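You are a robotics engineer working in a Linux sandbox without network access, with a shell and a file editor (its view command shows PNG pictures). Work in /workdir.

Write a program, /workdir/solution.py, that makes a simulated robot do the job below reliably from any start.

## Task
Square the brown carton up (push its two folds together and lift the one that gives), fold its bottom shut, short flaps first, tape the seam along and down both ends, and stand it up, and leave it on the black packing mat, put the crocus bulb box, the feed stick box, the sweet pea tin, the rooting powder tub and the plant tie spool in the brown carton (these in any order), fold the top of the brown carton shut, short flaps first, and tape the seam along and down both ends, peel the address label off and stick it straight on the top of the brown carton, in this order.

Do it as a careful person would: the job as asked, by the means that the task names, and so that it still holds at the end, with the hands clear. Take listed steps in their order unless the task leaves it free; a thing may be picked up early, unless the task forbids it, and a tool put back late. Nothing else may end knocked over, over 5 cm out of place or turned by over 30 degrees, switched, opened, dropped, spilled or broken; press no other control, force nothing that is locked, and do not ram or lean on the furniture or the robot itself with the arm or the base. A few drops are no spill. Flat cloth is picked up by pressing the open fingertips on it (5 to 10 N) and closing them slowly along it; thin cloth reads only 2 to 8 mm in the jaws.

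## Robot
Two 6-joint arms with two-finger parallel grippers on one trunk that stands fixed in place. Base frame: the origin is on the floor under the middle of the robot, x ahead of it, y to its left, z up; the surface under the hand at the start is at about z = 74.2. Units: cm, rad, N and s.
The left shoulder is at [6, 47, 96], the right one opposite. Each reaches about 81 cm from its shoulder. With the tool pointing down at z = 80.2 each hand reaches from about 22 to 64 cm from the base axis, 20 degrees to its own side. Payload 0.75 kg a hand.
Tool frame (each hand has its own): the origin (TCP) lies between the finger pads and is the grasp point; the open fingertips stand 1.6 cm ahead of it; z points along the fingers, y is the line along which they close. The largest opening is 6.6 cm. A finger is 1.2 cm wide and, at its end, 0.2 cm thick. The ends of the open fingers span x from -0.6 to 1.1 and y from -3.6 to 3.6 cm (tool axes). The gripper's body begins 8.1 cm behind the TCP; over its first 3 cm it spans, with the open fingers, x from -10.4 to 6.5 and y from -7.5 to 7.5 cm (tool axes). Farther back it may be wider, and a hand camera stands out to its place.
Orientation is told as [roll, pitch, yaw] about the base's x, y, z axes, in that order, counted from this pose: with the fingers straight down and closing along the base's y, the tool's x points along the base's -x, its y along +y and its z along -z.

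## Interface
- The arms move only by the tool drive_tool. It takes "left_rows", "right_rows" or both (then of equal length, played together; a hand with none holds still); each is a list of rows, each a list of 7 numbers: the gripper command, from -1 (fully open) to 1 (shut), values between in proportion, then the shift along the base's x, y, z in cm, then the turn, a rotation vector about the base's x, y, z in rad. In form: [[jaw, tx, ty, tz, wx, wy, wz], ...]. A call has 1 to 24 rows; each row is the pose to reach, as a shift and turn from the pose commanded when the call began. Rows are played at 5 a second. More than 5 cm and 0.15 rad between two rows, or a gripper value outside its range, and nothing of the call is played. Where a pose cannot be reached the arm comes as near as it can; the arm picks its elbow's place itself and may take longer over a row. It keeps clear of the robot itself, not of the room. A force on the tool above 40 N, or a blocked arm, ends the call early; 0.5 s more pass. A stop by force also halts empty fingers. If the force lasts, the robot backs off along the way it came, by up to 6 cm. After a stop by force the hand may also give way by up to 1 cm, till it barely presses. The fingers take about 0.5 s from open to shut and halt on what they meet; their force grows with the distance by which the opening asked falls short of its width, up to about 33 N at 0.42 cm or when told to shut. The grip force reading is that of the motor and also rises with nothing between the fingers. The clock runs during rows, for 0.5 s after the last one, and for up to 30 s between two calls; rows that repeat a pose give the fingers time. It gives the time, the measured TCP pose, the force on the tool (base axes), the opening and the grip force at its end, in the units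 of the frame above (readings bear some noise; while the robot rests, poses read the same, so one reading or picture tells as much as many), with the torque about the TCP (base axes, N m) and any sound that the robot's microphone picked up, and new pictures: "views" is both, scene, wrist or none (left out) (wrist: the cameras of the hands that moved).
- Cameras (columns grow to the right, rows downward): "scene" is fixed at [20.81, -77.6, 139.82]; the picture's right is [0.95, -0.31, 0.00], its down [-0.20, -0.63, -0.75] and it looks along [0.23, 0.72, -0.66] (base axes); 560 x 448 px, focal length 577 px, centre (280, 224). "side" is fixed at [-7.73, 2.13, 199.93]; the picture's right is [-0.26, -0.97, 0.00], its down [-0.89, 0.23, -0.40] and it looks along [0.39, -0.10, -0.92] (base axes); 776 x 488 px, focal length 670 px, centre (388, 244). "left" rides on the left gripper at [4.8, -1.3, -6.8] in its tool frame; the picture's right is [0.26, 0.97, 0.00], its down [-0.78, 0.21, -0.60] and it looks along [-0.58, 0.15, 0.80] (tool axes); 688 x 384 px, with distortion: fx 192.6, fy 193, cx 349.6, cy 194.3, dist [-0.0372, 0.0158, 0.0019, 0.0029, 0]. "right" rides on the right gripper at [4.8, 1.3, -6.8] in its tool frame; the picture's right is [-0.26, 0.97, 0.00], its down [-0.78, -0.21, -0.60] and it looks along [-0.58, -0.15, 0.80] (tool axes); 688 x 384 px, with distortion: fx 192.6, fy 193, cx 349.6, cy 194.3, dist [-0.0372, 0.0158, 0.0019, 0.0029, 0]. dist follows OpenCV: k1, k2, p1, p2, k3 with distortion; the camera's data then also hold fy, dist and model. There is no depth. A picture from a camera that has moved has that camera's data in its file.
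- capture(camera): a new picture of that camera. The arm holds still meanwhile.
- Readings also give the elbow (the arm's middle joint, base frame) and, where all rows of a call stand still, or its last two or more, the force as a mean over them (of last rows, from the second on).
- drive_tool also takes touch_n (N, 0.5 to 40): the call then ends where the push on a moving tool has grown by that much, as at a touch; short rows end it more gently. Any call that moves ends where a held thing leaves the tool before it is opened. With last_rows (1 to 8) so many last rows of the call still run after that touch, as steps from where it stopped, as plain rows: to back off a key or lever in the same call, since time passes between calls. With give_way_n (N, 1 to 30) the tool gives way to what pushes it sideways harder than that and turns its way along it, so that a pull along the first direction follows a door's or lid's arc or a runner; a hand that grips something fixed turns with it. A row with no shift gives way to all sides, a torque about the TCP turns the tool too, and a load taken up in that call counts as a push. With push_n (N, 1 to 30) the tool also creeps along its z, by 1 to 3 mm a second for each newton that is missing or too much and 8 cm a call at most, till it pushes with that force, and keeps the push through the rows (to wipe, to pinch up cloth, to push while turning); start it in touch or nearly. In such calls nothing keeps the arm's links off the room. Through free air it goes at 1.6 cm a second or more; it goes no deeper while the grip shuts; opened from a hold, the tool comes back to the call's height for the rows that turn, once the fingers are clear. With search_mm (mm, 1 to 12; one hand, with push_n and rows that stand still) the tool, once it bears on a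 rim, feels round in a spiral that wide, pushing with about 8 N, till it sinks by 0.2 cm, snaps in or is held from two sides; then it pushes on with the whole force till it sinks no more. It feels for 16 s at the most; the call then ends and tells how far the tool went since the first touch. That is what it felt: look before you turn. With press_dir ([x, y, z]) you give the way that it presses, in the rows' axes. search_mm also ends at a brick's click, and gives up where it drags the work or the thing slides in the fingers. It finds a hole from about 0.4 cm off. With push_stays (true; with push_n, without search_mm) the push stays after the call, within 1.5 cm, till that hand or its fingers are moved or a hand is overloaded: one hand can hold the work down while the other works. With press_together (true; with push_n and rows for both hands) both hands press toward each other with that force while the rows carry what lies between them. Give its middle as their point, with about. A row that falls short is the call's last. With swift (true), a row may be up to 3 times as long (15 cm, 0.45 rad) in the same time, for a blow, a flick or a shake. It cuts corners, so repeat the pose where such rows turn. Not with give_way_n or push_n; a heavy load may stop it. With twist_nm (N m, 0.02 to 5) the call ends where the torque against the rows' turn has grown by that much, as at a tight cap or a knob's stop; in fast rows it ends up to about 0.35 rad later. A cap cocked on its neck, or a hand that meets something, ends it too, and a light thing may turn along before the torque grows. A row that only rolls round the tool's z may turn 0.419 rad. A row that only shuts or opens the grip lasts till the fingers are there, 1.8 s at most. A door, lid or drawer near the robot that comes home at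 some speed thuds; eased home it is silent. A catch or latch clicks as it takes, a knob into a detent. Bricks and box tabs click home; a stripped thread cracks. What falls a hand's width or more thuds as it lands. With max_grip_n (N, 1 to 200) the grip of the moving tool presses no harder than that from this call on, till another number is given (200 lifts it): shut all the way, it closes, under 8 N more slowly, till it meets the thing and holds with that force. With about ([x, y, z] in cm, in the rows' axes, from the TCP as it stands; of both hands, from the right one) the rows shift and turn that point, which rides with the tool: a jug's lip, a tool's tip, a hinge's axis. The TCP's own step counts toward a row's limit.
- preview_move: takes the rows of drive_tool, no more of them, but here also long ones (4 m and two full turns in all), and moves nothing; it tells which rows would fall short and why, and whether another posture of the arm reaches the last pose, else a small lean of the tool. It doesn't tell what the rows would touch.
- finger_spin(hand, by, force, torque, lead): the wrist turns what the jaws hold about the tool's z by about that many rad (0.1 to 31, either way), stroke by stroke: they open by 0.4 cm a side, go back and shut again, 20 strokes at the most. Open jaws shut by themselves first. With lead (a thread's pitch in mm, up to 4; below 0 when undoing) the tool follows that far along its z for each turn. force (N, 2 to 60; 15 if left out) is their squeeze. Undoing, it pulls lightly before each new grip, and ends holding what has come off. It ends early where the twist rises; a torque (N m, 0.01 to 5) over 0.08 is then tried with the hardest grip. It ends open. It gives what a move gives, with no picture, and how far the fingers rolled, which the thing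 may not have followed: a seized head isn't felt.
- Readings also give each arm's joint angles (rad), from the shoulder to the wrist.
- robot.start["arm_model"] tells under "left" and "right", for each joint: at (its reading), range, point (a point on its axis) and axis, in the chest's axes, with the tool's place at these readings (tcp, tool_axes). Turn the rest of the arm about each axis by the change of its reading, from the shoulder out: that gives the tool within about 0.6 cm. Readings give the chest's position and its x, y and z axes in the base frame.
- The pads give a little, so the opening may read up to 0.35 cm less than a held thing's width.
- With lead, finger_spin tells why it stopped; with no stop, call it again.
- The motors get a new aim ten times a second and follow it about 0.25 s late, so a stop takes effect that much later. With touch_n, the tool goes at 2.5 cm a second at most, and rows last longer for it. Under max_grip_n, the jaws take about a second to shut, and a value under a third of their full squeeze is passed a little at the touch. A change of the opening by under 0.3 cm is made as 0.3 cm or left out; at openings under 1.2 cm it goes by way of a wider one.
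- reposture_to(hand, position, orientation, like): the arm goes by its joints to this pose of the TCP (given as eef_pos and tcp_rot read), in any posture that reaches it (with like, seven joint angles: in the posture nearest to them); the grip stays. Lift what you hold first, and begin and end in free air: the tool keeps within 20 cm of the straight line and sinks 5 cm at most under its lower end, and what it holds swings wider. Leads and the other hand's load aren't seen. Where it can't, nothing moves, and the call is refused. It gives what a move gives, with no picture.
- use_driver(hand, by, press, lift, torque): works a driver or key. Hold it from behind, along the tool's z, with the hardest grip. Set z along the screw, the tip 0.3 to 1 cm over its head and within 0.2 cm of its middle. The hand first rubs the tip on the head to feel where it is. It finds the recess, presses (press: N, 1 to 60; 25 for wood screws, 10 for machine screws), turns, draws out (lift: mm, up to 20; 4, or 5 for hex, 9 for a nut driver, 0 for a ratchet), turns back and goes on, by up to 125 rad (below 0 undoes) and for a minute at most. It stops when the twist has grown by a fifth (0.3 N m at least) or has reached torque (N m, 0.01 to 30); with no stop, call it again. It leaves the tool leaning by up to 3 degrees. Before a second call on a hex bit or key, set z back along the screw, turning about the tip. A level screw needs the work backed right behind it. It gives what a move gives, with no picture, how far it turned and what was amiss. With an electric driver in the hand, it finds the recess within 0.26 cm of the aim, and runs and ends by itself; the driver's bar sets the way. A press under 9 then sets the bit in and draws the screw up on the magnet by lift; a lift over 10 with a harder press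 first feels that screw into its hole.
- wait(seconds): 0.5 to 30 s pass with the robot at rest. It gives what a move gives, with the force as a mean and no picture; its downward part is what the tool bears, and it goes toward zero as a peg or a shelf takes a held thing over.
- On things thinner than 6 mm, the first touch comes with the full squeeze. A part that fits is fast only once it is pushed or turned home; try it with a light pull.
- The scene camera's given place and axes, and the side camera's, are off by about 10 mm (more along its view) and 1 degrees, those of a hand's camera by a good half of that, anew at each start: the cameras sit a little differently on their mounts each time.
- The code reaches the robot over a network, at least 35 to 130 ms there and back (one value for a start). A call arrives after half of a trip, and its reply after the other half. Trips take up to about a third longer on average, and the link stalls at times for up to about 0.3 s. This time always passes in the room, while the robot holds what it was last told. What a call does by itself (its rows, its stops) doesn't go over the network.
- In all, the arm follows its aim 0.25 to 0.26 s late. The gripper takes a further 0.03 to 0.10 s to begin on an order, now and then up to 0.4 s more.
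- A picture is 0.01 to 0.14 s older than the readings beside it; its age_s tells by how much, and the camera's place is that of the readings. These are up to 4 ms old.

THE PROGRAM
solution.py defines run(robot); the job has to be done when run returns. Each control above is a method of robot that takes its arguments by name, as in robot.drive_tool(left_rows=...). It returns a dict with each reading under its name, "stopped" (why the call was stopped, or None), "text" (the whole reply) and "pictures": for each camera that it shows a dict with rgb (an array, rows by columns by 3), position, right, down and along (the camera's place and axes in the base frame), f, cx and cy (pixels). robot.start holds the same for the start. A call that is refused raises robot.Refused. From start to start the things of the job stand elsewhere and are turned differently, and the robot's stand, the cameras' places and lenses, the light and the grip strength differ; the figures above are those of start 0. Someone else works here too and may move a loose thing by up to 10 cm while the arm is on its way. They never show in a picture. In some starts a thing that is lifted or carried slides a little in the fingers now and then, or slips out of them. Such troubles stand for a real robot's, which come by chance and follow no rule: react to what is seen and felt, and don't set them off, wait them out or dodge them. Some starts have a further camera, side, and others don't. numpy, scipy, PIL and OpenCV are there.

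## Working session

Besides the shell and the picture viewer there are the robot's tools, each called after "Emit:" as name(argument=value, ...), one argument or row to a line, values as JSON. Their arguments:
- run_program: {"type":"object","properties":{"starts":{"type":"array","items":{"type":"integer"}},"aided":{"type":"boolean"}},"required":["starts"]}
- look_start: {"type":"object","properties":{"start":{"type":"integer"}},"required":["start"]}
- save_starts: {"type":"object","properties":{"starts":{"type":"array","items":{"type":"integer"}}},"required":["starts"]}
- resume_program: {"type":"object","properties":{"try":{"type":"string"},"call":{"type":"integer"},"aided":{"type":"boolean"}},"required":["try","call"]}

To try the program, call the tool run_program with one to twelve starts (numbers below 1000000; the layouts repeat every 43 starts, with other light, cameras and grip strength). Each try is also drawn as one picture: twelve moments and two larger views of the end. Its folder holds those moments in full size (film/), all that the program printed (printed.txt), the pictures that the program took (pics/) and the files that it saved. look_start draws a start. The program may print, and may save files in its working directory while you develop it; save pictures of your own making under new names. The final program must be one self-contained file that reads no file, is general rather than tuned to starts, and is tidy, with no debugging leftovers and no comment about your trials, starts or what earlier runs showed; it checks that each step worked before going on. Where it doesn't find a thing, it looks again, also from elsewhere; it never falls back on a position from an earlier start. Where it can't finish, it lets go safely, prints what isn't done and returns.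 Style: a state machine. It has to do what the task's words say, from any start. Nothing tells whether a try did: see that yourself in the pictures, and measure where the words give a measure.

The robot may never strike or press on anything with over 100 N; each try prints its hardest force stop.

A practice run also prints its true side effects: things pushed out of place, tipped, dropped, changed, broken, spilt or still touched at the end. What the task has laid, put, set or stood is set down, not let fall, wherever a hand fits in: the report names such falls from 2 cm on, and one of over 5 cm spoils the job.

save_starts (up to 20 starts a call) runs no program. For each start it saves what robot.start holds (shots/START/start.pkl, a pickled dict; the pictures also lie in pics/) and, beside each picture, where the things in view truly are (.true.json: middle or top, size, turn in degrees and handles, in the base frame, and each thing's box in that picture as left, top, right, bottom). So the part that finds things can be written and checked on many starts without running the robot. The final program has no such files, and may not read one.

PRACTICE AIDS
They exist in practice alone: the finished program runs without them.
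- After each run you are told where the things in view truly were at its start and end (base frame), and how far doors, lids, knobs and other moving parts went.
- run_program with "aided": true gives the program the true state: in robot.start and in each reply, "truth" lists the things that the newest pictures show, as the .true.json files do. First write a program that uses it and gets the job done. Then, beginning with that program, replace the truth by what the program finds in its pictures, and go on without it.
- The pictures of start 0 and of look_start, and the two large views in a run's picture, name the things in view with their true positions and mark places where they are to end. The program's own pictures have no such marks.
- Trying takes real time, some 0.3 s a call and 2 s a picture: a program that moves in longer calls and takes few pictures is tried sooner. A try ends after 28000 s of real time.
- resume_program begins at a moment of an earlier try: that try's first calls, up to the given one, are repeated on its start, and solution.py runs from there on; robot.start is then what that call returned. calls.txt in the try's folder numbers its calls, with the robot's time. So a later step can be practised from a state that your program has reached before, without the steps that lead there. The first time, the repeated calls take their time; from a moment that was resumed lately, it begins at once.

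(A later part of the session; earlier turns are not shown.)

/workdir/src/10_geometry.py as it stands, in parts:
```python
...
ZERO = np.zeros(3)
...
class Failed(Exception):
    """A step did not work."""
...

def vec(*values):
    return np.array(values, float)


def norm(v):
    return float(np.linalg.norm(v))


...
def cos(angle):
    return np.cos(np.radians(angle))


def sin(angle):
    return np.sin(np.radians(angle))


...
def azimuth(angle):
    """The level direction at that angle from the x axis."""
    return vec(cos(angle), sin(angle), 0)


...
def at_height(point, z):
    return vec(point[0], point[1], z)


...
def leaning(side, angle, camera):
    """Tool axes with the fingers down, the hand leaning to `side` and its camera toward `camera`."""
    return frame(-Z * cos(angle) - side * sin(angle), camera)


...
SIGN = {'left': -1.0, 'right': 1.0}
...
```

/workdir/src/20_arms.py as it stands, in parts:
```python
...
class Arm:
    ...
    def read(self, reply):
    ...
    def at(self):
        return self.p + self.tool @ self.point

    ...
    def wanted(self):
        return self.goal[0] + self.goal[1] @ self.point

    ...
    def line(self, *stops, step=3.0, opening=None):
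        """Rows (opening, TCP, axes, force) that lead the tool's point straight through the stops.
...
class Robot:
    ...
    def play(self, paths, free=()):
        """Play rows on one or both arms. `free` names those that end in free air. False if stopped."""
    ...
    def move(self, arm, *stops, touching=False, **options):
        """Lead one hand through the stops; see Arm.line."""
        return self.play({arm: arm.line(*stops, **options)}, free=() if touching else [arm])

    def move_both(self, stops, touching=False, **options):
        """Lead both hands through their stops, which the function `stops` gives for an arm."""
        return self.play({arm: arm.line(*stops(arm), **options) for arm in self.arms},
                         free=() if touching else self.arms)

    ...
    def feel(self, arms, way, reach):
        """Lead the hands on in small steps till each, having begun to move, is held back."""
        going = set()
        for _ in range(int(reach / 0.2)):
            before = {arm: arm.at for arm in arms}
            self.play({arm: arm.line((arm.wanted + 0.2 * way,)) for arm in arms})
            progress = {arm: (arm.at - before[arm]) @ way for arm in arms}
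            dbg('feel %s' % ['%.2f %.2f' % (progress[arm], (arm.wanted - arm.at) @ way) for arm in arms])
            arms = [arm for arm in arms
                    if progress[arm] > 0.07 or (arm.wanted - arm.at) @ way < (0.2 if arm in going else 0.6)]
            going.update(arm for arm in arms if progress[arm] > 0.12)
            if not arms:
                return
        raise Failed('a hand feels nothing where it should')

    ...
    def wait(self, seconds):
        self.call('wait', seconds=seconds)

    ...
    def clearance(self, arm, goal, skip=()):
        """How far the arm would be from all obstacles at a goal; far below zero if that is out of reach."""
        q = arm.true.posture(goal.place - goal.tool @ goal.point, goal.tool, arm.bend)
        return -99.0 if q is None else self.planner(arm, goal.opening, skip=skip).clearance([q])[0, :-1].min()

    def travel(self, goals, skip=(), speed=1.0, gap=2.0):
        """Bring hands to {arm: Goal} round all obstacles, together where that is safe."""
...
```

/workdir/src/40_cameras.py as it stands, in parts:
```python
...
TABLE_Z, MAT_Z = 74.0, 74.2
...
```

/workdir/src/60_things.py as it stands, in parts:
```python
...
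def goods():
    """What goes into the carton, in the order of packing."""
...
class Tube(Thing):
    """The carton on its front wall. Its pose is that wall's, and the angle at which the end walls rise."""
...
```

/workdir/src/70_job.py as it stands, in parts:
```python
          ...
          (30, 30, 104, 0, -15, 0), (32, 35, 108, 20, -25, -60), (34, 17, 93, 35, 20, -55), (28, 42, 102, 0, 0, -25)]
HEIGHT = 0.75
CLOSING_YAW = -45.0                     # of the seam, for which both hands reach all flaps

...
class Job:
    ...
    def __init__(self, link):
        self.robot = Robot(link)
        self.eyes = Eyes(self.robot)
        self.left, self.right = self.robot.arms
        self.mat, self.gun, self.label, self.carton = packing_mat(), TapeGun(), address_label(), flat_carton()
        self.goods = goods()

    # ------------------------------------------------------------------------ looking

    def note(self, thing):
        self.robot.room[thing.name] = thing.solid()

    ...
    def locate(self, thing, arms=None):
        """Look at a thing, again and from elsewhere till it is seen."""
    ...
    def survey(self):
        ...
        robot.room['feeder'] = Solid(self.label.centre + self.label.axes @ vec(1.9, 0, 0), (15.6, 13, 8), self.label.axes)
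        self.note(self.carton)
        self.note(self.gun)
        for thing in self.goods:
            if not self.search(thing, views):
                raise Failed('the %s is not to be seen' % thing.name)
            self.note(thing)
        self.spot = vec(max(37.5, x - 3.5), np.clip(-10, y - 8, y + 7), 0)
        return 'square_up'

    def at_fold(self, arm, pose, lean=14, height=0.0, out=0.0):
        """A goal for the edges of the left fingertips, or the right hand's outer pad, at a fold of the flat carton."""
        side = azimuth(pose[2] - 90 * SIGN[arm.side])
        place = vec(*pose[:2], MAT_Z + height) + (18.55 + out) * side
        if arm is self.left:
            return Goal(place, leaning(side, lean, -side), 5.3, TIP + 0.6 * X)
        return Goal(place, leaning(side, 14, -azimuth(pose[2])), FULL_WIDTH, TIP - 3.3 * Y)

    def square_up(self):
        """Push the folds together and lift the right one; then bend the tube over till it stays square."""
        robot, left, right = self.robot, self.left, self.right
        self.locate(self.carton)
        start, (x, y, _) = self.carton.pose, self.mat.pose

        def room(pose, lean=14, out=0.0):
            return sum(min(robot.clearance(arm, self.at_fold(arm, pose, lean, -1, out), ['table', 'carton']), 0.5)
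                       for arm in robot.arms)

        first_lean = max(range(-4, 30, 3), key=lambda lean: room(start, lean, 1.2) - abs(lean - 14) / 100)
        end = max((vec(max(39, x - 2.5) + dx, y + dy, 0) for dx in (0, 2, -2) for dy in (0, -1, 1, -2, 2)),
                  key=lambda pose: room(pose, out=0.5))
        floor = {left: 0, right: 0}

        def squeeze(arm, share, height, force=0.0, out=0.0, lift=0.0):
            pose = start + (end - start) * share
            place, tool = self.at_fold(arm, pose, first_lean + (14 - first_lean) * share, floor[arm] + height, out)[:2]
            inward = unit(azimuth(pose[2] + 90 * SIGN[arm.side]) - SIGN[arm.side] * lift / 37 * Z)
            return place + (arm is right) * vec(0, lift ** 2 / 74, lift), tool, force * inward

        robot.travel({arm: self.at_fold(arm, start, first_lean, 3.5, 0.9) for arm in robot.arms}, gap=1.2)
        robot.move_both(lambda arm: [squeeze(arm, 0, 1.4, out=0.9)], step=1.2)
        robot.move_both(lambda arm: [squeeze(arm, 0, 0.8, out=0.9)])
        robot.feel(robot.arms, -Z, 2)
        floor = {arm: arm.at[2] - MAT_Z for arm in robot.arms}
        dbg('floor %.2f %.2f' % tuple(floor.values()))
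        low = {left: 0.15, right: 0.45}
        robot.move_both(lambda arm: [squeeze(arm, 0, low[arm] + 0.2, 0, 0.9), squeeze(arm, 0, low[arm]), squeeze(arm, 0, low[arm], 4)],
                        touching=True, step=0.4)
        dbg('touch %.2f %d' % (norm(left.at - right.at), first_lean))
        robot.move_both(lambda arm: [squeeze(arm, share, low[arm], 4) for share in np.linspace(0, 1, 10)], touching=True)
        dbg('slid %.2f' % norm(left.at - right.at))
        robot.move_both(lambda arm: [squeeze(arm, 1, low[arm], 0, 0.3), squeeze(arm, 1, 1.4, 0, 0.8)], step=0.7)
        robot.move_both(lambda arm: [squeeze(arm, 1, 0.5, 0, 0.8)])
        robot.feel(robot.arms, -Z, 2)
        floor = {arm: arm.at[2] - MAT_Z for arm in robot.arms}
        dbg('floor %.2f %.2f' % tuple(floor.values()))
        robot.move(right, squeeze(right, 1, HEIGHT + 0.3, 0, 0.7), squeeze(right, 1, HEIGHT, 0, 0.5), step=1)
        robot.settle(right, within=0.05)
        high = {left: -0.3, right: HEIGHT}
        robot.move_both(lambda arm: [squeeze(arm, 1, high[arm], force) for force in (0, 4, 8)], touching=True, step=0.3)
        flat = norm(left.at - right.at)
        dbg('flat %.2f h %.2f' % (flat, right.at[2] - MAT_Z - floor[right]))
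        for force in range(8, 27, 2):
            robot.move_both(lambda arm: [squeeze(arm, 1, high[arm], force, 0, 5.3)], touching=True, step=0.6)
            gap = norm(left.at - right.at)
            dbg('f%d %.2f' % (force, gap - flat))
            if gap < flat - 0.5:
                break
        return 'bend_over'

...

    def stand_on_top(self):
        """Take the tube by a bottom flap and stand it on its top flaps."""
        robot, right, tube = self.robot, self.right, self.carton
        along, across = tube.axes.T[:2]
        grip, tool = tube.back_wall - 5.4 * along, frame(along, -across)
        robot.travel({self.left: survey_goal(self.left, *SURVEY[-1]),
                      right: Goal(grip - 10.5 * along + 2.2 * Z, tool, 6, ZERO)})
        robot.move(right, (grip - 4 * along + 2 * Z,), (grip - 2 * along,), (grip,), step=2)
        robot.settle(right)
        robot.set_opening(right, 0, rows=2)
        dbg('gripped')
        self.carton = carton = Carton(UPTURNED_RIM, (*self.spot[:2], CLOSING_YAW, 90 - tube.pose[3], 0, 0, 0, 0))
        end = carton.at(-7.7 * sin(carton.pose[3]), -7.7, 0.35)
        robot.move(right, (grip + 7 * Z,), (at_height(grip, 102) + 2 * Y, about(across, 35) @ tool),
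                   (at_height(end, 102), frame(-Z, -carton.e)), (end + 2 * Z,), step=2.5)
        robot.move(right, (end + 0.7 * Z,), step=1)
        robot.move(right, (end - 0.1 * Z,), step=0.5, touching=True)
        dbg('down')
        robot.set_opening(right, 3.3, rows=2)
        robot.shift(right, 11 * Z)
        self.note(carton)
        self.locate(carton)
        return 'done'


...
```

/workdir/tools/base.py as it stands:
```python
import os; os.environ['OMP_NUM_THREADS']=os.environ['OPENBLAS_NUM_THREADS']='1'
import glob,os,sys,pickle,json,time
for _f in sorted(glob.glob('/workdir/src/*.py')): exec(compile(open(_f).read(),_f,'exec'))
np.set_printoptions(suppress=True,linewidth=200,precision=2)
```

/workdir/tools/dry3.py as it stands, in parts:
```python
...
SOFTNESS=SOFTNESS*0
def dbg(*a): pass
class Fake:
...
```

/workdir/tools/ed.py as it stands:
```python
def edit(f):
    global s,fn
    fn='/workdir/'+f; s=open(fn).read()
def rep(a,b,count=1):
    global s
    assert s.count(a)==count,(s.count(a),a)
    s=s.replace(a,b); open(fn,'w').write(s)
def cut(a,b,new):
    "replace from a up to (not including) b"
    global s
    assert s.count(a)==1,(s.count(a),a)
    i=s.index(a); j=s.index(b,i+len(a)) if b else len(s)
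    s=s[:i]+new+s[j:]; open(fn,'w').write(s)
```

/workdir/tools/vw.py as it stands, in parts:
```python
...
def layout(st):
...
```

```bash
cd /workdir && cat > /tmp/e.py <<'EOF'
exec(open('/workdir/tools/ed.py').read())
edit('src/20_arms.py')
rep('''            dbg('feel %s' % ['%.2f %.2f' % (progress[arm], (arm.wanted - arm.at) @ way) for arm in arms])
''','')
edit('src/70_job.py')
rep("HEIGHT = 0.75\n","")
cut("    def square_up(self):","    def stand_on_top",'''    def square_up(self):
        """Slide the flat carton to the middle of the mat, push its folds together and lift the right one."""
        robot, left, right = self.robot, self.left, self.right
        self.locate(self.carton)
        start, (x, y, _) = self.carton.pose, self.mat.pose

        def room(pose, lean=14, out=0.0):
            return sum(min(robot.clearance(arm, self.at_fold(arm, pose, lean, -1, out), ['table', 'carton']), 0.5)
                       for arm in robot.arms)

        lean = max(range(-1, 30, 3), key=lambda lean: min(room(start, lean, 1.2), room(start, lean)) - abs(lean - 8) / 100)
        end = max((vec(max(39, x - 2.5) + dx, y + dy, 0) for dx in (0, 2, -2) for dy in (0, -1, 1, -2, 2)),
                  key=lambda pose: min(room(pose), room(pose, out=2)))
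        robot.travel({arm: self.at_fold(arm, start, lean, 3.5, 0.9) for arm in robot.arms}, gap=1.2)
        for height in (1.4, 0.7):
            robot.move_both(lambda arm: [self.at_fold(arm, start, lean, height, 0.9)[:2]], step=1.2)
        robot.feel(robot.arms, -Z, 2.4)
        heights = {left: left.at[2] - MAT_Z - 0.3, right: right.at[2] - MAT_Z + (0.65, 0.45, 0.8)[self.attempt % 3]}

        def squeeze(arm, share, force, lift=0.0):
            pose = start + (end - start) * share
            place, tool = self.at_fold(arm, pose, lean + (14 - lean) * share, heights[arm])[:2]
            inward = azimuth(pose[2] + 90 * SIGN[arm.side]) - SIGN[arm.side] * lift / 37 * Z
            return place + (arm is right) * vec(0, lift ** 2 / 74, lift), tool, force * inward

        robot.move(right, (at_height(right.wanted, MAT_Z + heights[right] + 0.5),), (at_height(right.wanted, MAT_Z + heights[right]),))
        robot.move_both(lambda arm: [squeeze(arm, 0, 0), squeeze(arm, 0, 4)], touching=True, step=0.4)
        dbg('touch %.2f' % norm(left.at - right.at))
        robot.move_both(lambda arm: [squeeze(arm, share, 4) for share in np.linspace(0, 1, 10)] + [squeeze(arm, 1, 8)],
                        touching=True)
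        flat = norm(left.at - right.at)
        dbg('flat %.2f h %.2f' % (flat, right.at[2] - MAT_Z - heights[right] + 0.65))
        check(flat > 36.7, 'a finger slipped over a fold')
        for force in range(8, 27, 2):
            robot.move_both(lambda arm: [squeeze(arm, 1, force, 5.3)], touching=True, step=0.6)
            given = flat - norm(left.at - right.at)
            if given > 0.4:
                break
        dbg('f%d %.2f' % (force, given))
        check(0.4 < given < 2, 'the fold did not give')
        self.bend_over()
        return 'stand_on_top'

    def bend_over(self):
        """Lead the lifted fold on and well past upright, so that the tube springs back to square."""
        robot, left, right = self.robot, self.left, self.right
        first = at_height(left.at, left.wanted[2])
        pinned = first - Y * np.clip(first[1] + 9, 0, 9)

        def pin(angle):
            share = (cos(22) - cos(angle)) / (cos(22) - cos(70))
            return first + (pinned - first) * share, leaning(Y, 14 + 11 * share, -Y)

        def corner(angle, down=0.0):
            return at_height(pin(min(angle, 70))[0], MAT_Z + 0.35) + vec(0, -22 - 15 * cos(angle), 15 * sin(angle) - down)

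        robot.move_both(lambda arm: [(*pin(angle), -force * Y) if arm is left else (corner(angle), None, force * Y)
                                     for angle, force in zip(range(25, 71, 3), [6, 4, 3] + [1.5] * 13)], touching=True)
        dbg('70')
        robot.play({left: left.line(*[(pinned + share * 0.4 * Z, leaning(Y, 25 + 13 * share, -Y)) for share in np.linspace(0, 1, 8)]),
                    right: right.line(*[(corner(70 + 22 * share, 0.3 * share), leaning(-Y, 14 - 8 * share, -X), ZERO)
                                        for share in np.linspace(0, 1, 9)[1:]], (corner(92, 1.3),), step=2)})
        dbg('92')
        robot.move(left, (pinned + 2 * Y + 3 * Z, None, ZERO), (pinned + 12 * (Y + Z),))
        robot.move(right, *[(corner(*step),) for step in ((100, 1.3), (110, 1.1), (120, 0.9), (132, 0.8))], step=1, touching=True)
        dbg('132')
        robot.wait(6)
        robot.move(right, *[(corner(*step),) for step in ((120, 0.2), (110, 0), (100, -0.3))],
                   (corner(90, -3) - Y,), (corner(90, -8) - 12 * Y,), step=2)
        self.carton = Tube()
        self.carton.pose = vec(*(pinned - 11.2 * Y)[:2], 0, 90)
        self.note(self.carton)
        self.locate(self.carton)
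        check(abs(self.carton.pose[3] - 90) < 15, 'the carton does not stay square')

''')
rep("        self.goods = goods()\n","        self.goods = goods()\n        self.attempt = 0\n")
rep("return 'centre_carton'","return 'square_up'",0)
edit('src/10_geometry.py')
rep('''def vec(*values):''','''def check(condition, trouble):
    if not condition:
        raise Failed(trouble)


def vec(*values):''')
EOF
python3 /tmp/e.py; python3 tools/dry3.py 0 1 2 3 2>&1 | tail; cat tools/drystub.py
```

```text
0 FAIL square_up the fold did not give [145] t55 n26 p20
1 FAIL square_up the fold did not give [145] t55 n26 p20
2 FAIL square_up the fold did not give [145] t56 n26 p20
3 FAIL square_up the fold did not give [145] t55 n26 p20
```

```bash
cd /workdir && sed -i 's/^def dbg(\*a): pass/def dbg(*a): pass\ndef check(*a): pass/' tools/dry3.py && python3 tools/dry3.py gap=-0.3 2>&1 | tail -30; grep -n "fold(\|turnover(\|splay(\|swing(\|close_long(" dev/e*.py | cut -c1-260 | tail -32
```

```text
2 square_up[l:crocus -1.6, r:tape -2.3] 
3 square_up[l:crocus -1.6] 
4 square_up[r:tape -0.9] 
10 square_up[l:rooting -0.4] 
13 square_up[r:tape -1.0] 
15 square_up[l:plant -1.6] 
17 square_up[l:crocus -1.0] 
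19 square_up[l:crocus -1.6] 
20 square_up[r:tape -0.9] 
22 square_up[l:crocus -0.3] 
33 square_up[r:tape -1.0] 
35 square_up[l:rooting -1.5] 
36 square_up[l:crocus -1.4] 
dev/e29.py:4:    fold(b,R,c+7.7*n+0.35*Z,n,-e,short=False,dbg=True)
dev/e29.py:7:    fold(b,L,c-7.7*n-2*e+0.35*Z,-n,e,swing=-e*rad(35),lean=33,short=False,dbg=True)
dev/e31.py:4:    fold(b,R,c+11.15*e,e,-n); fold(b,R,c-11.15*e,-e,-n)
dev/e31.py:6:    fold(b,R,c+7.7*n+0.35*Z,n,-e,short=False,dbg=True)
dev/e31.py:9:    fold(b,L,c-7.7*n-2*e+0.35*Z,-n,e,swing=-e*rad(35),lean=33,short=False,dbg=True)
dev/e37.py:3:    turnover(b,c,e,(37.5,-15))
dev/e37.py:6:    splay(b,c,e,n)
dev/e39.py:5:    c,e,n=upright(b,45); swing(b,c,e,(38,-10),135)
dev/e39.py:9:    fold(b,R,c+11.15*e,e,-n,shut=4.6); b.snap('side'); b.show(); fold(b,R,c-11.15*e,-e,-n); b.snap('side'); b.show()
dev/e39.py:10:    fold(b,R,c+7.7*n+0.35*Z,n,-e,short=False,dbg=True,t0=-9)
dev/e39.py:12:    fold(b,L,c-7.7*n-2*e+0.35*Z,-n,azim(-45+10),swing=-e*rad(32),lean=33,short=False,dbg=True,t0=-9)
dev/e40.py:6:    fold(b,R,c+11.15*e,e,-n,shut=4.6,hold=30); c,e,n=loc()
dev/e40.py:7:    fold(b,R,c-11.15*e,-e,-n,hold=0.5); c,e,n=loc()
dev/e40.py:10:    fold(b,R,c+7.7*n+0.35*Z,n,-e,short=False,dbg=True,t0=-4)
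dev/e40.py:12:    fold(b,L,c-7.7*n-2*e+0.35*Z,-n,Rz(rad(10))@e,swing=-e*rad(32),lean=33,short=False,dbg=True,t0=-12)
dev/e41.py:6:    close_long(b,c+V(-0.8,0.7,0),azim(-47),azim(43))
dev/e42.py:6:    fold(b,L,c-7.7*n-1*e+0.35*Z,-n,-e,swing=-e*rad(35),lean=38,short=False,dbg=True,t0=-12,hold=1)
dev/e43.py:5:    close_long(b,c,e,n,dbg=False)
```

```bash
cd /workdir && for f in e31 e36 e37 e38 e39 e40 e41; do echo "## $f"; cat dev/$f.py; done; python3 - <<'EOF'
exec(open('/workdir/tools/vw.py').read())
for st in range(40):
    if st==25: continue
    L=layout(st); m=L['mat']
    print(st,m[:2],' '.join('%s(%.0f,%.0f%s)'%(k[:2],*v[:2],',%.0f'%v[2] if v[2] else '') for k,v in L.items() if k not in('mat','carton')))
EOF
```

```text
## e31
def main(b):
    L,R=b.L,b.R; b.mem['c']=(V(38.6,-10.85,91.8),Rz(rad(-45))@X,Rz(rad(-45))@Y)
    c,e,n=b.mem['c']=cframe(b,-45)
    fold(b,R,c+11.15*e,e,-n); fold(b,R,c-11.15*e,-e,-n)
    c,e,n=b.mem['c']=cframe(b,-45); print(c,e); b.show()
    fold(b,R,c+7.7*n+0.35*Z,n,-e,short=False,dbg=True)
    travel(b,{R:(V(38,-36,104),R0,O,-1)})
    c,e,n=b.mem['c']=cframe(b,-45); print(c,e); b.show()
    fold(b,L,c-7.7*n-2*e+0.35*Z,-n,e,swing=-e*rad(35),lean=33,short=False,dbg=True)
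    c,e,n=b.mem['c']=cframe(b,-45); print(c,e); b.show()
    press_both(b,c,e,n); b.snap('side','scene','left'); b.show()
## e36
def main(b):
    L,R=b.L,b.R
    c,e,n=b.mem['c']=cframe(b,-45); print(c,e)
    b.world['carton']=Box(c-8.6*Z,(23,16,18.3),np.column_stack([e,n,Z]))
    off=takegun(b,e); W,run=gunner(b); run([W(0,0,0)][:0]+[(None,None)],'scene')
    travel(b,{R:(*W(15.5,-4.5,-10)[:2],off,None)}); b.settle([R],off); run([(None,None)],'scene',free=True)
    run([W(13.3,-4.5,-10),W(13.1,-4.5,-10,-3)],'scene')
    run([W(13.1,1.5,-10,-3),W(12.3,2.6,-10,-3,2),W(10,2.4,-10,-1,0),W(9,2.0,-10,0,-6),W(3,2.0,-5,0,-6)],'scene')
    b.go(L,F=O,free=False); b.rel(L,3*Z-e); b.snap('left'); b.show()
    Rt=leaning(azim(80),45,Z); p=c+1*e+4*n+0.55*Z
    travel(b,{L:(p+azim(80)*10+10*Z,Rt,TIP,1)},skip=('carton',))
    run([W(-3,1.9,10,0,-6),W(-9,1.8,45,0,-6)],'scene','left'); b.show()
    b.go(L,p+1.5*Z); b.go(L,p,F=-12*Z,free=False)
    run([W(-11.35,1.8,55,0,-4),W(-12.6,1.3,60,0,-2),W(-12.8,0,65,2,0),W(-12.55,-1,65,3,0)],'scene')
    run([W(-12.55,-5.5,65,3,0)],'scene','side')
    for th in (50,40,32,24): run([W(-12.55-max(0,(36-th)*0.05),-5.5,th,3,0)],'scene')
    run([W(-14,-5.5,24),W(-19,-4,24)],'scene','side',free=True); b.show()
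## e37
def main(b):
    L,R=b.L,b.R; c,e,n=b.mem['c']
    turnover(b,c,e,(37.5,-15))
    c,e,n=b.mem['c']=upright(b,45); b.show()
    b.world['carton']=Box(c-1.5*Z,(23,16,18.3),np.column_stack([e,n,Z]))
    splay(b,c,e,n)
## e38
def main(b):
    L,R=b.L,b.R; c,e,n=b.mem['c']; C0=V(c[0],c[1],86.5); cam={L:-1,R:1}; a0={L:25,R:30}; sg={L:-1,R:1}; w=6.6
    def W(a,z,f=0,out=0):
        s=sg[a]; k=C0+s*(11.35*e-7.85*n); d=-s*unit(e-n); al=rad(a0[a])
        return k+d*(w/2-out-0.6*np.sin(al))+z*Z,frame(d*np.cos(al)-Z*np.sin(al),Z*cam[a]),-f*s*unit(11.35*e-7.85*n)
    def rep(tag):
        b.snap('scene'); t=b.T('brown carton inside') or b.T('brown carton'); print(tag,b.n,t and (t.get('top',t.get('centre')),t['yaw']),L.at(),R.at(),'gap %.2f'%norm(L.at()-R.at()),L.F,R.F)
    def both(fn,tag='',**kw):
        P={a:[(a.jaw,p-Rt@TIP,Rt,F) for p,Rt,F in fn(a)] for a in (L,R)}
        ok=b.play(P,**{'free':False,**kw}); rep(tag)
    N=10
    travel(b,{a:(*W(a,0,0,6)[:2],TIP,-1) for a in (L,R)}); b.settle([L,R])
    both(lambda a:[W(a,0,0,o) for o in (4,2,1.2,0.6,0.2)]+[W(a,0,f) for f in (2,5,8,N,N)],'sq')
    both(lambda a:[W(a,z,N) for z in (1,2,3)],'up')
    b.wait(2); rep('wait')
    both(lambda a:[W(a,z,N) for z in (2,1,0)],'down')
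    both(lambda a:[W(a,0,f,o) for f,o in ((5,0),(0,0),(0,1),(0,2))],'out',free=True)
    a0={L:5,R:5}
    both(lambda a:[W(a,1,0,o) for o in (2,2,2,1.2,0.6,0.2)]+[W(a,1,f) for f in (2,5,8,N,N)],'sq')
    both(lambda a:[W(a,z,N) for z in (2,3,4)],'up')
    b.wait(2); rep('wait')
## e39
def main(b):
    L,R=b.L,b.R
    c,e,n=upright(b,45); gather(b,c,e,n,(6.9,))
    travel(b,{L:(V(32,22,104),R0,O,-1)})
    c,e,n=upright(b,45); swing(b,c,e,(38,-10),135)
    c,e,n=b.mem['c']=upright(b,-45); print(c,e); b.show()
    if c[0]==37.5: c,e,n=V(38,-10,84.6),azim(-45),azim(45)
    b.world['carton']=Box(c-1.5*Z,(23,16,18.3),np.column_stack([e,n,Z]))
    fold(b,R,c+11.15*e,e,-n,shut=4.6); b.snap('side'); b.show(); fold(b,R,c-11.15*e,-e,-n); b.snap('side'); b.show()
    fold(b,R,c+7.7*n+0.35*Z,n,-e,short=False,dbg=True,t0=-9)
    travel(b,{R:(V(38,-36,104),R0,O,-1)})
    fold(b,L,c-7.7*n-2*e+0.35*Z,-n,azim(-45+10),swing=-e*rad(32),lean=33,short=False,dbg=True,t0=-9)
    b.snap('side'); b.show()
    press_both(b,c,e,n); b.snap('side','scene','left'); b.show()
## e40
def main(b):
    L,R=b.L,b.R
    def loc():
        c,e,n=b.mem['c']=upright(b,-45); b.show(str(c)); b.world['carton']=Box(c-1.5*Z,(23,16,18.3),np.column_stack([e,n,Z])); return c,e,n
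    c,e,n=loc()
    fold(b,R,c+11.15*e,e,-n,shut=4.6,hold=30); c,e,n=loc()
    fold(b,R,c-11.15*e,-e,-n,hold=0.5); c,e,n=loc()
    h=c+11.15*e; Rv=frame(-Z,-n)
    travel(b,{R:(h-0.7*e+9*Z,Rv,TIP,-1)}); b.go(R,h-1.5*e+2*Z,step=1.5); b.go(R,h-0.7*e-3*Z,step=1.5,free=False); b.jaws({R:jaw_for(2.1)}); b.wait(2); b.jaws({R:jaw_for(5.5)}); b.rel(R,12*Z); c,e,n=loc()
    fold(b,R,c+7.7*n+0.35*Z,n,-e,short=False,dbg=True,t0=-4)
    travel(b,{R:(V(38,-36,104),R0,O,-1)}); c,e,n=loc()
    fold(b,L,c-7.7*n-2*e+0.35*Z,-n,Rz(rad(10))@e,swing=-e*rad(32),lean=33,short=False,dbg=True,t0=-12)
    c,e,n=loc()
    press_both(b,c,e,n); b.snap('side','scene','left'); b.show()
## e41
def main(b):
    L,R=b.L,b.R
    def loc():
        c,e,n=b.mem['c']=upright(b,-45); b.show(str(c)); b.world['carton']=Box(c-1.5*Z,(23,16,18.3),np.column_stack([e,n,Z])); return c,e,n
    c,e,n=loc()
    close_long(b,c+V(-0.8,0.7,0),azim(-47),azim(43))
    travel(b,{R:(V(38,-36,104),R0,O,-1)}); c,e,n=loc()
    press_both(b,c,e,n,N=14); b.snap('side','scene','left'); b.show()
0 [ 38.5 -22. ] fe(43,7,80) cr(31,15,-66) sw(53,14,3) ro(56,6) pl(55,-20) la(62,-32)
1 [ 43.5 -12. ] fe(45,18,-87) cr(33,27,-2) sw(55,19,-78) ro(64,14) pl(47,27) la(66,-22)
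2 [ 43.5 -17. ] fe(60,23,-48) cr(34,7,-8) sw(46,9,21) ro(61,-3) pl(62,-15) la(68,-29,11)
3 [38.5 -7. ] fe(34,36,9) cr(35,19,-77) sw(48,28,17) ro(58,9) pl(56,-9) la(66,-19,-11)
4 [ 38.5 -17. ] fe(40,25,-20) cr(31,9,-67) sw(43,14,2) ro(55,2) pl(57,-12) la(58,-28,4)
5 [ 38.5 -12. ] fe(45,15,50) cr(30,16,-65) sw(56,-8,27) ro(55,13) pl(56,2) la(59,-24,-9)
6 [ 38.5 -22. ] fe(40,8,-87) cr(27,14,-60) sw(53,9,77) ro(57,0) pl(48,1) la(62,-32)
7 [ 43.5 -17. ] fe(45,15,83) cr(34,21,-70) sw(32,11,-11) ro(60,17) pl(60,-10) la(66,-28,1)
8 [43.5 -7. ] fe(45,22,-87) cr(33,24,45) sw(62,8,-88) ro(61,18) pl(61,27) la(66,-17)
9 [43.5 -7. ] fe(46,31,-90) cr(34,25,-64) sw(56,26,-70) ro(64,21) pl(64,13) la(66,-17)
10 [ 38.5 -17. ] fe(40,21,-7) cr(31,12,-87) sw(49,8,-41) ro(39,11) pl(58,10) la(62,-27)
11 [38.5 -7. ] fe(42,19,-14) cr(33,30,-66) sw(56,31,73) ro(58,21) pl(56,10) la(64,-21,3)
12 [ 43.5 -17. ] fe(44,19,-71) cr(33,10,-1) sw(51,7,-36) ro(60,10) pl(61,-9) la(63,-28)
13 [43.5 -2. ] fe(51,31,59) cr(32,25,86) sw(34,41,73) ro(62,26) pl(62,15) la(70,-16,8)
14 [ 43.5 -17. ] fe(45,12,-87) cr(32,19,65) sw(53,8,63) ro(64,-11) pl(62,15) la(66,-27)
15 [ 43.5 -12. ] fe(46,24,-76) cr(33,23,-69) sw(55,21,81) ro(62,9) pl(44,12) la(65,-23,-16)
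16 [43.5 -7. ] fe(45,27,79) cr(32,22,86) sw(55,27,-14) ro(62,16) pl(60,-5) la(64,-19,-11)
17 [ 43.5 -22. ] fe(45,17,74) cr(36,7,-87) sw(60,11,23) ro(37,16) pl(48,6) la(66,-32)
18 [ 43.5 -17. ] fe(54,16,-87) cr(38,21,-90) sw(33,8,76) ro(63,12) pl(60,-6) la(70,-31,-1)
19 [ 38.5 -22. ] fe(42,13,29) cr(38,3,-5) sw(55,10,48) ro(58,-14) pl(50,2) la(62,-32)
20 [ 43.5 -17. ] fe(44,15,-80) cr(33,12,79) sw(53,11,-16) ro(62,15) pl(61,-7) la(67,-27,3)
21 [38.5 -7. ] fe(42,25,-70) cr(33,27,-89) sw(54,19,-37) ro(57,27) pl(56,3) la(62,-17)
22 [ 43.5 -22. ] fe(44,9,-80) cr(35,5,-73) sw(42,22,11) ro(56,11) pl(64,11) la(69,-32,-7)
23 [ 38.5 -12. ] fe(45,19,14) cr(31,19,30) sw(57,17,-12) ro(58,-3) pl(57,6) la(66,-24,-4)
24 [ 38.5 -12. ] fe(30,17,-48) cr(38,27,-1) sw(43,13,11) ro(55,15) pl(57,7) la(62,-22,4)
26 [38.5 -7. ] fe(41,21,-88) cr(32,24,87) sw(49,19,-86) ro(42,30) pl(58,14) la(62,-19)
27 [ 43.5 -17. ] fe(50,13,82) cr(36,16,-67) sw(51,26,-5) ro(62,-13) pl(62,-4) la(65,-28,-12)
28 [ 43.5 -17. ] fe(44,9,-64) cr(32,20,-69) sw(57,16,-88) ro(60,4) pl(62,-13) la(66,-27)
29 [ 38.5 -12. ] fe(46,27,78) cr(30,13,-5) sw(33,25,-45) ro(57,12) pl(56,-9) la(62,-22)
30 [43.5 -7. ] fe(44,36,24) cr(34,22,69) sw(60,17,-67) ro(48,18) pl(61,-7) la(70,-22,9)
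31 [43.5 -7. ] fe(62,7,82) cr(34,31,-77) sw(54,22,-87) ro(61,-5) pl(62,22) la(66,-17)
32 [ 43.5 -12. ] fe(34,26,5) cr(35,14,-50) sw(58,20,74) ro(45,23) pl(52,12) la(66,-22)
33 [38.5 -7. ] fe(39,24,-78) cr(30,33,-86) sw(49,22,61) ro(58,9) pl(55,-6) la(58,-17,-6)
34 [ 38.5 -12. ] fe(40,18,-87) cr(48,16,-87) sw(58,19,7) ro(59,-6) pl(57,5) la(62,-22)
35 [ 38.5 -17. ] fe(40,19,-59) cr(29,16,-85) sw(56,16,17) ro(38,8) pl(52,8) la(62,-27)
36 [ 43.5 -12. ] fe(53,25,-72) cr(35,15,-23) sw(51,13,-89) ro(60,-12) pl(61,-4) la(65,-24,11)
37 [ 38.5 -12. ] fe(41,18,-88) cr(38,30,53) sw(55,25,88) ro(51,14) pl(55,-10) la(58,-24)
38 [38.5 -7. ] fe(40,32,-86) cr(42,19,-13) sw(57,1,62) ro(51,30) pl(55,10) la(62,-17)
39 [ 38.5 -12. ] fe(40,21,-68) cr(30,13,63) sw(49,16,-87) ro(58,16) pl(56,-10) la(62,-22)
```

```bash
cd /workdir && grep -l "s,n,z" runs/*/printed.txt | tail -4; for r in $(grep -l "s,n,z" runs/*/printed.txt | tail -3); do echo $r; grep -v "^$" $r | cut -c1-200 | head -40; done
```

```text
runs/072_start21/printed.txt
runs/073_start21/printed.txt
runs/074_start21/printed.txt
runs/075_start21/printed.txt
runs/073_start21/printed.txt
151 s,n,z [-11.82   0.15   0.91] true [-12.17  -0.29   0.61  63.18] F [-3.7 -4.   0.6] w 2.05 carton (array([0.32, 0.18]), 134.0)
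153 s,n,z [-11.79   0.7    0.87] true [-12.09  -0.58   0.6   65.85] F [-6.6 11.3  9.2] w 2.05 carton (array([0.32, 0.18]), 134.0)
155 s,n,z [-12.24   0.88  -0.01] true [-12.13  -0.8    0.63  70.07] F [-7.4 12.5 12.9] w 2.11 carton (array([0.32, 0.18]), 134.0)
157 s,n,z [-12.92   0.76  -2.44] true [-11.81  -1.32   0.79  79.2 ] F [-9.6 15.3 12.3] w 2.36 carton (array([0.53, 0.26]), 135.0)
159 s,n,z [-13.44   0.57  -2.21] true [-11.75  -1.72   0.84  70.14] F [-10.7  15.4  10.4] w 2.36 carton (array([0.53, 0.26]), 135.0)
161 s,n,z [-13.81   0.71  -1.94] true [-11.83  -1.69   0.8   62.59] F [-13.2  16.2  14.1] w 2.36 carton (array([0.53, 0.26]), 135.0)
163 s,n,z [-13.54   1.14  -1.2 ] true [-11.9   -1.52   0.7   53.99] F [-11.   15.3  17.6] w 2.3 carton (array([0.6 , 0.33]), 135.0)
166 s,n,z [-16.96   0.1    5.23] true [-17.9   -0.53   5.22  27.57] F [-0.5  0.8 -8.9] w 1.98 carton (array([0.6 , 0.33]), 135.0)
#166  _carton [43.7, -4.6, 86.8] y135 t90 bbf:90 fbf:88 lbf:90 lw:87 rbf:89 rw:87
  ++ 169 {'heard': 'snap'}
runs/074_start21/printed.txt
151 s,n,z [-12.77   0.08  -0.71] true [-12.94  -0.08  -0.91  59.62] F [ 0.2  1.4 -2.3] w 2.05 carton (array([0.32, 0.18]), 134.0)
  ++ 152 {'heard': 'rip'}
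153 s,n,z [-11.5   -0.1   -1.12] true [-12.51  -0.63  -2.15  58.22] F [-4.  13.7 -7.8] w 2.13 carton (array([0.32, 0.18]), 134.0)
155 s,n,z [-11.41  -0.02  -1.37] true [-12.48  -0.77  -2.44  57.66] F [-4.8  5.  -0.2] w 2.13 carton (array([0.32, 0.18]), 134.0)
157 s,n,z [-11.35  -0.05  -2.67] true [-12.62  -0.7   -3.79  57.34] F [-3.7  5.6  0.3] w 2.13 carton (array([0.32, 0.18]), 134.0)
159 s,n,z [-11.31  -0.05  -4.11] true [-12.51  -0.77  -5.26  57.5 ] F [-3.4  4.   1.1] w 2.13 carton (array([0.32, 0.18]), 134.0)
161 s,n,z [-12.73  -0.11  -7.9 ] true [-14.49  -0.45  -8.82  39.61] F [ 0.   9.2 -8.8] w 2.13 carton (array([0.32, 0.18]), 134.0)
163 s,n,z [-12.61  -0.03  -7.37] true [-14.43  -0.57  -8.14  34.19] F [-3.  10.7 -7. ] w 2.13 carton (array([0.32, 0.18]), 134.0)
165 s,n,z [-13.55  -0.05  -7.03] true [-15.42  -0.69  -7.62  26.49] F [-3.4 11.5 -5. ] w 2.13 carton (array([0.32, 0.18]), 134.0)
167 s,n,z [-14.42   0.02  -6.45] true [-16.47  -0.81  -6.92  18.12] F [-3.6 11.8 -2.2] w 2.13 carton (array([0.32, 0.18]), 134.0)
170 s,n,z [-17.14   0.01  -6.1 ] true [-18.58   0.    -6.52  17.7 ] F [ 0.4 -8.5 -3.2] w 2.07 carton (array([0.32, 0.18]), 134.0)
#170  _carton [43.5, -4.7, 86.8] y134 t90 bbf:90 bw:92 fbf:88 lbf:90 lw:87 rbf:89 rw:87
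172 s,n,z [-17.     0.08   5.22] true [-18.06   0.21   4.78  20.52] F [ 0.8  0.4 -9.8] w 2.07 carton (array([0.32, 0.18]), 134.0)
  ++ 174 {'heard': 'snap'}
runs/075_start21/printed.txt
  ++ 150 {'heard': 'rip'}
151 s,n,z [-11.35  -0.    -3.61] true [-12.43  -0.69  -4.56  56.22] F [-3.4  4.7 -0.6] w 2.13 carton (array([0.32, 0.18]), 134.0)
153 s,n,z [-11.23  -0.17  -4.71] true [-12.6   -0.68  -5.76  51.49] F [-3.9 12.8 -8.5] w 2.13 carton (array([0.32, 0.18]), 134.0)
155 s,n,z [-11.04  -0.09  -5.21] true [-12.59  -0.58  -6.23  46.31] F [-4.3 11.8 -7.5] w 2.13 carton (array([0.32, 0.18]), 134.0)
  ++ 156 {'heard': 'snap'}
157 s,n,z [-10.95  -0.07  -5.53] true [-12.52  -0.57  -6.41  41.84] F [-3.4 12.5 -6.4] w 2.13 carton (array([0.32, 0.18]), 134.0)
159 s,n,z [-11.28   0.    -5.45] true [-13.05  -0.62  -6.33  37.11] F [-3.7 11.6 -4.1] w 2.13 carton (array([0.32, 0.18]), 134.0)
161 s,n,z [-11.65   0.15  -5.45] true [-13.49  -0.76  -6.21  33.14] F [-4.1 12.1 -2.6] w 2.13 carton (array([0.32, 0.18]), 134.0)
164 s,n,z [-16.92   0.11  -5.97] true [-19.03  -0.46  -6.58  24.05] F [-0.5 -4.2 -5.8] w 2.13 carton (array([0.32, 0.18]), 134.0)
#164  _carton [43.5, -4.7, 86.8] y134 t90 bbf:90 bw:92 fbf:88 lbf:90 lw:87 rbf:89 rw:87
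166 s,n,z [-17.03   0.01   5.18] true [-18.21  -0.     4.68  20.18] F [-0.1  0.2 -8.1] w 2.07 carton (array([0.32, 0.18]), 134.0)
```

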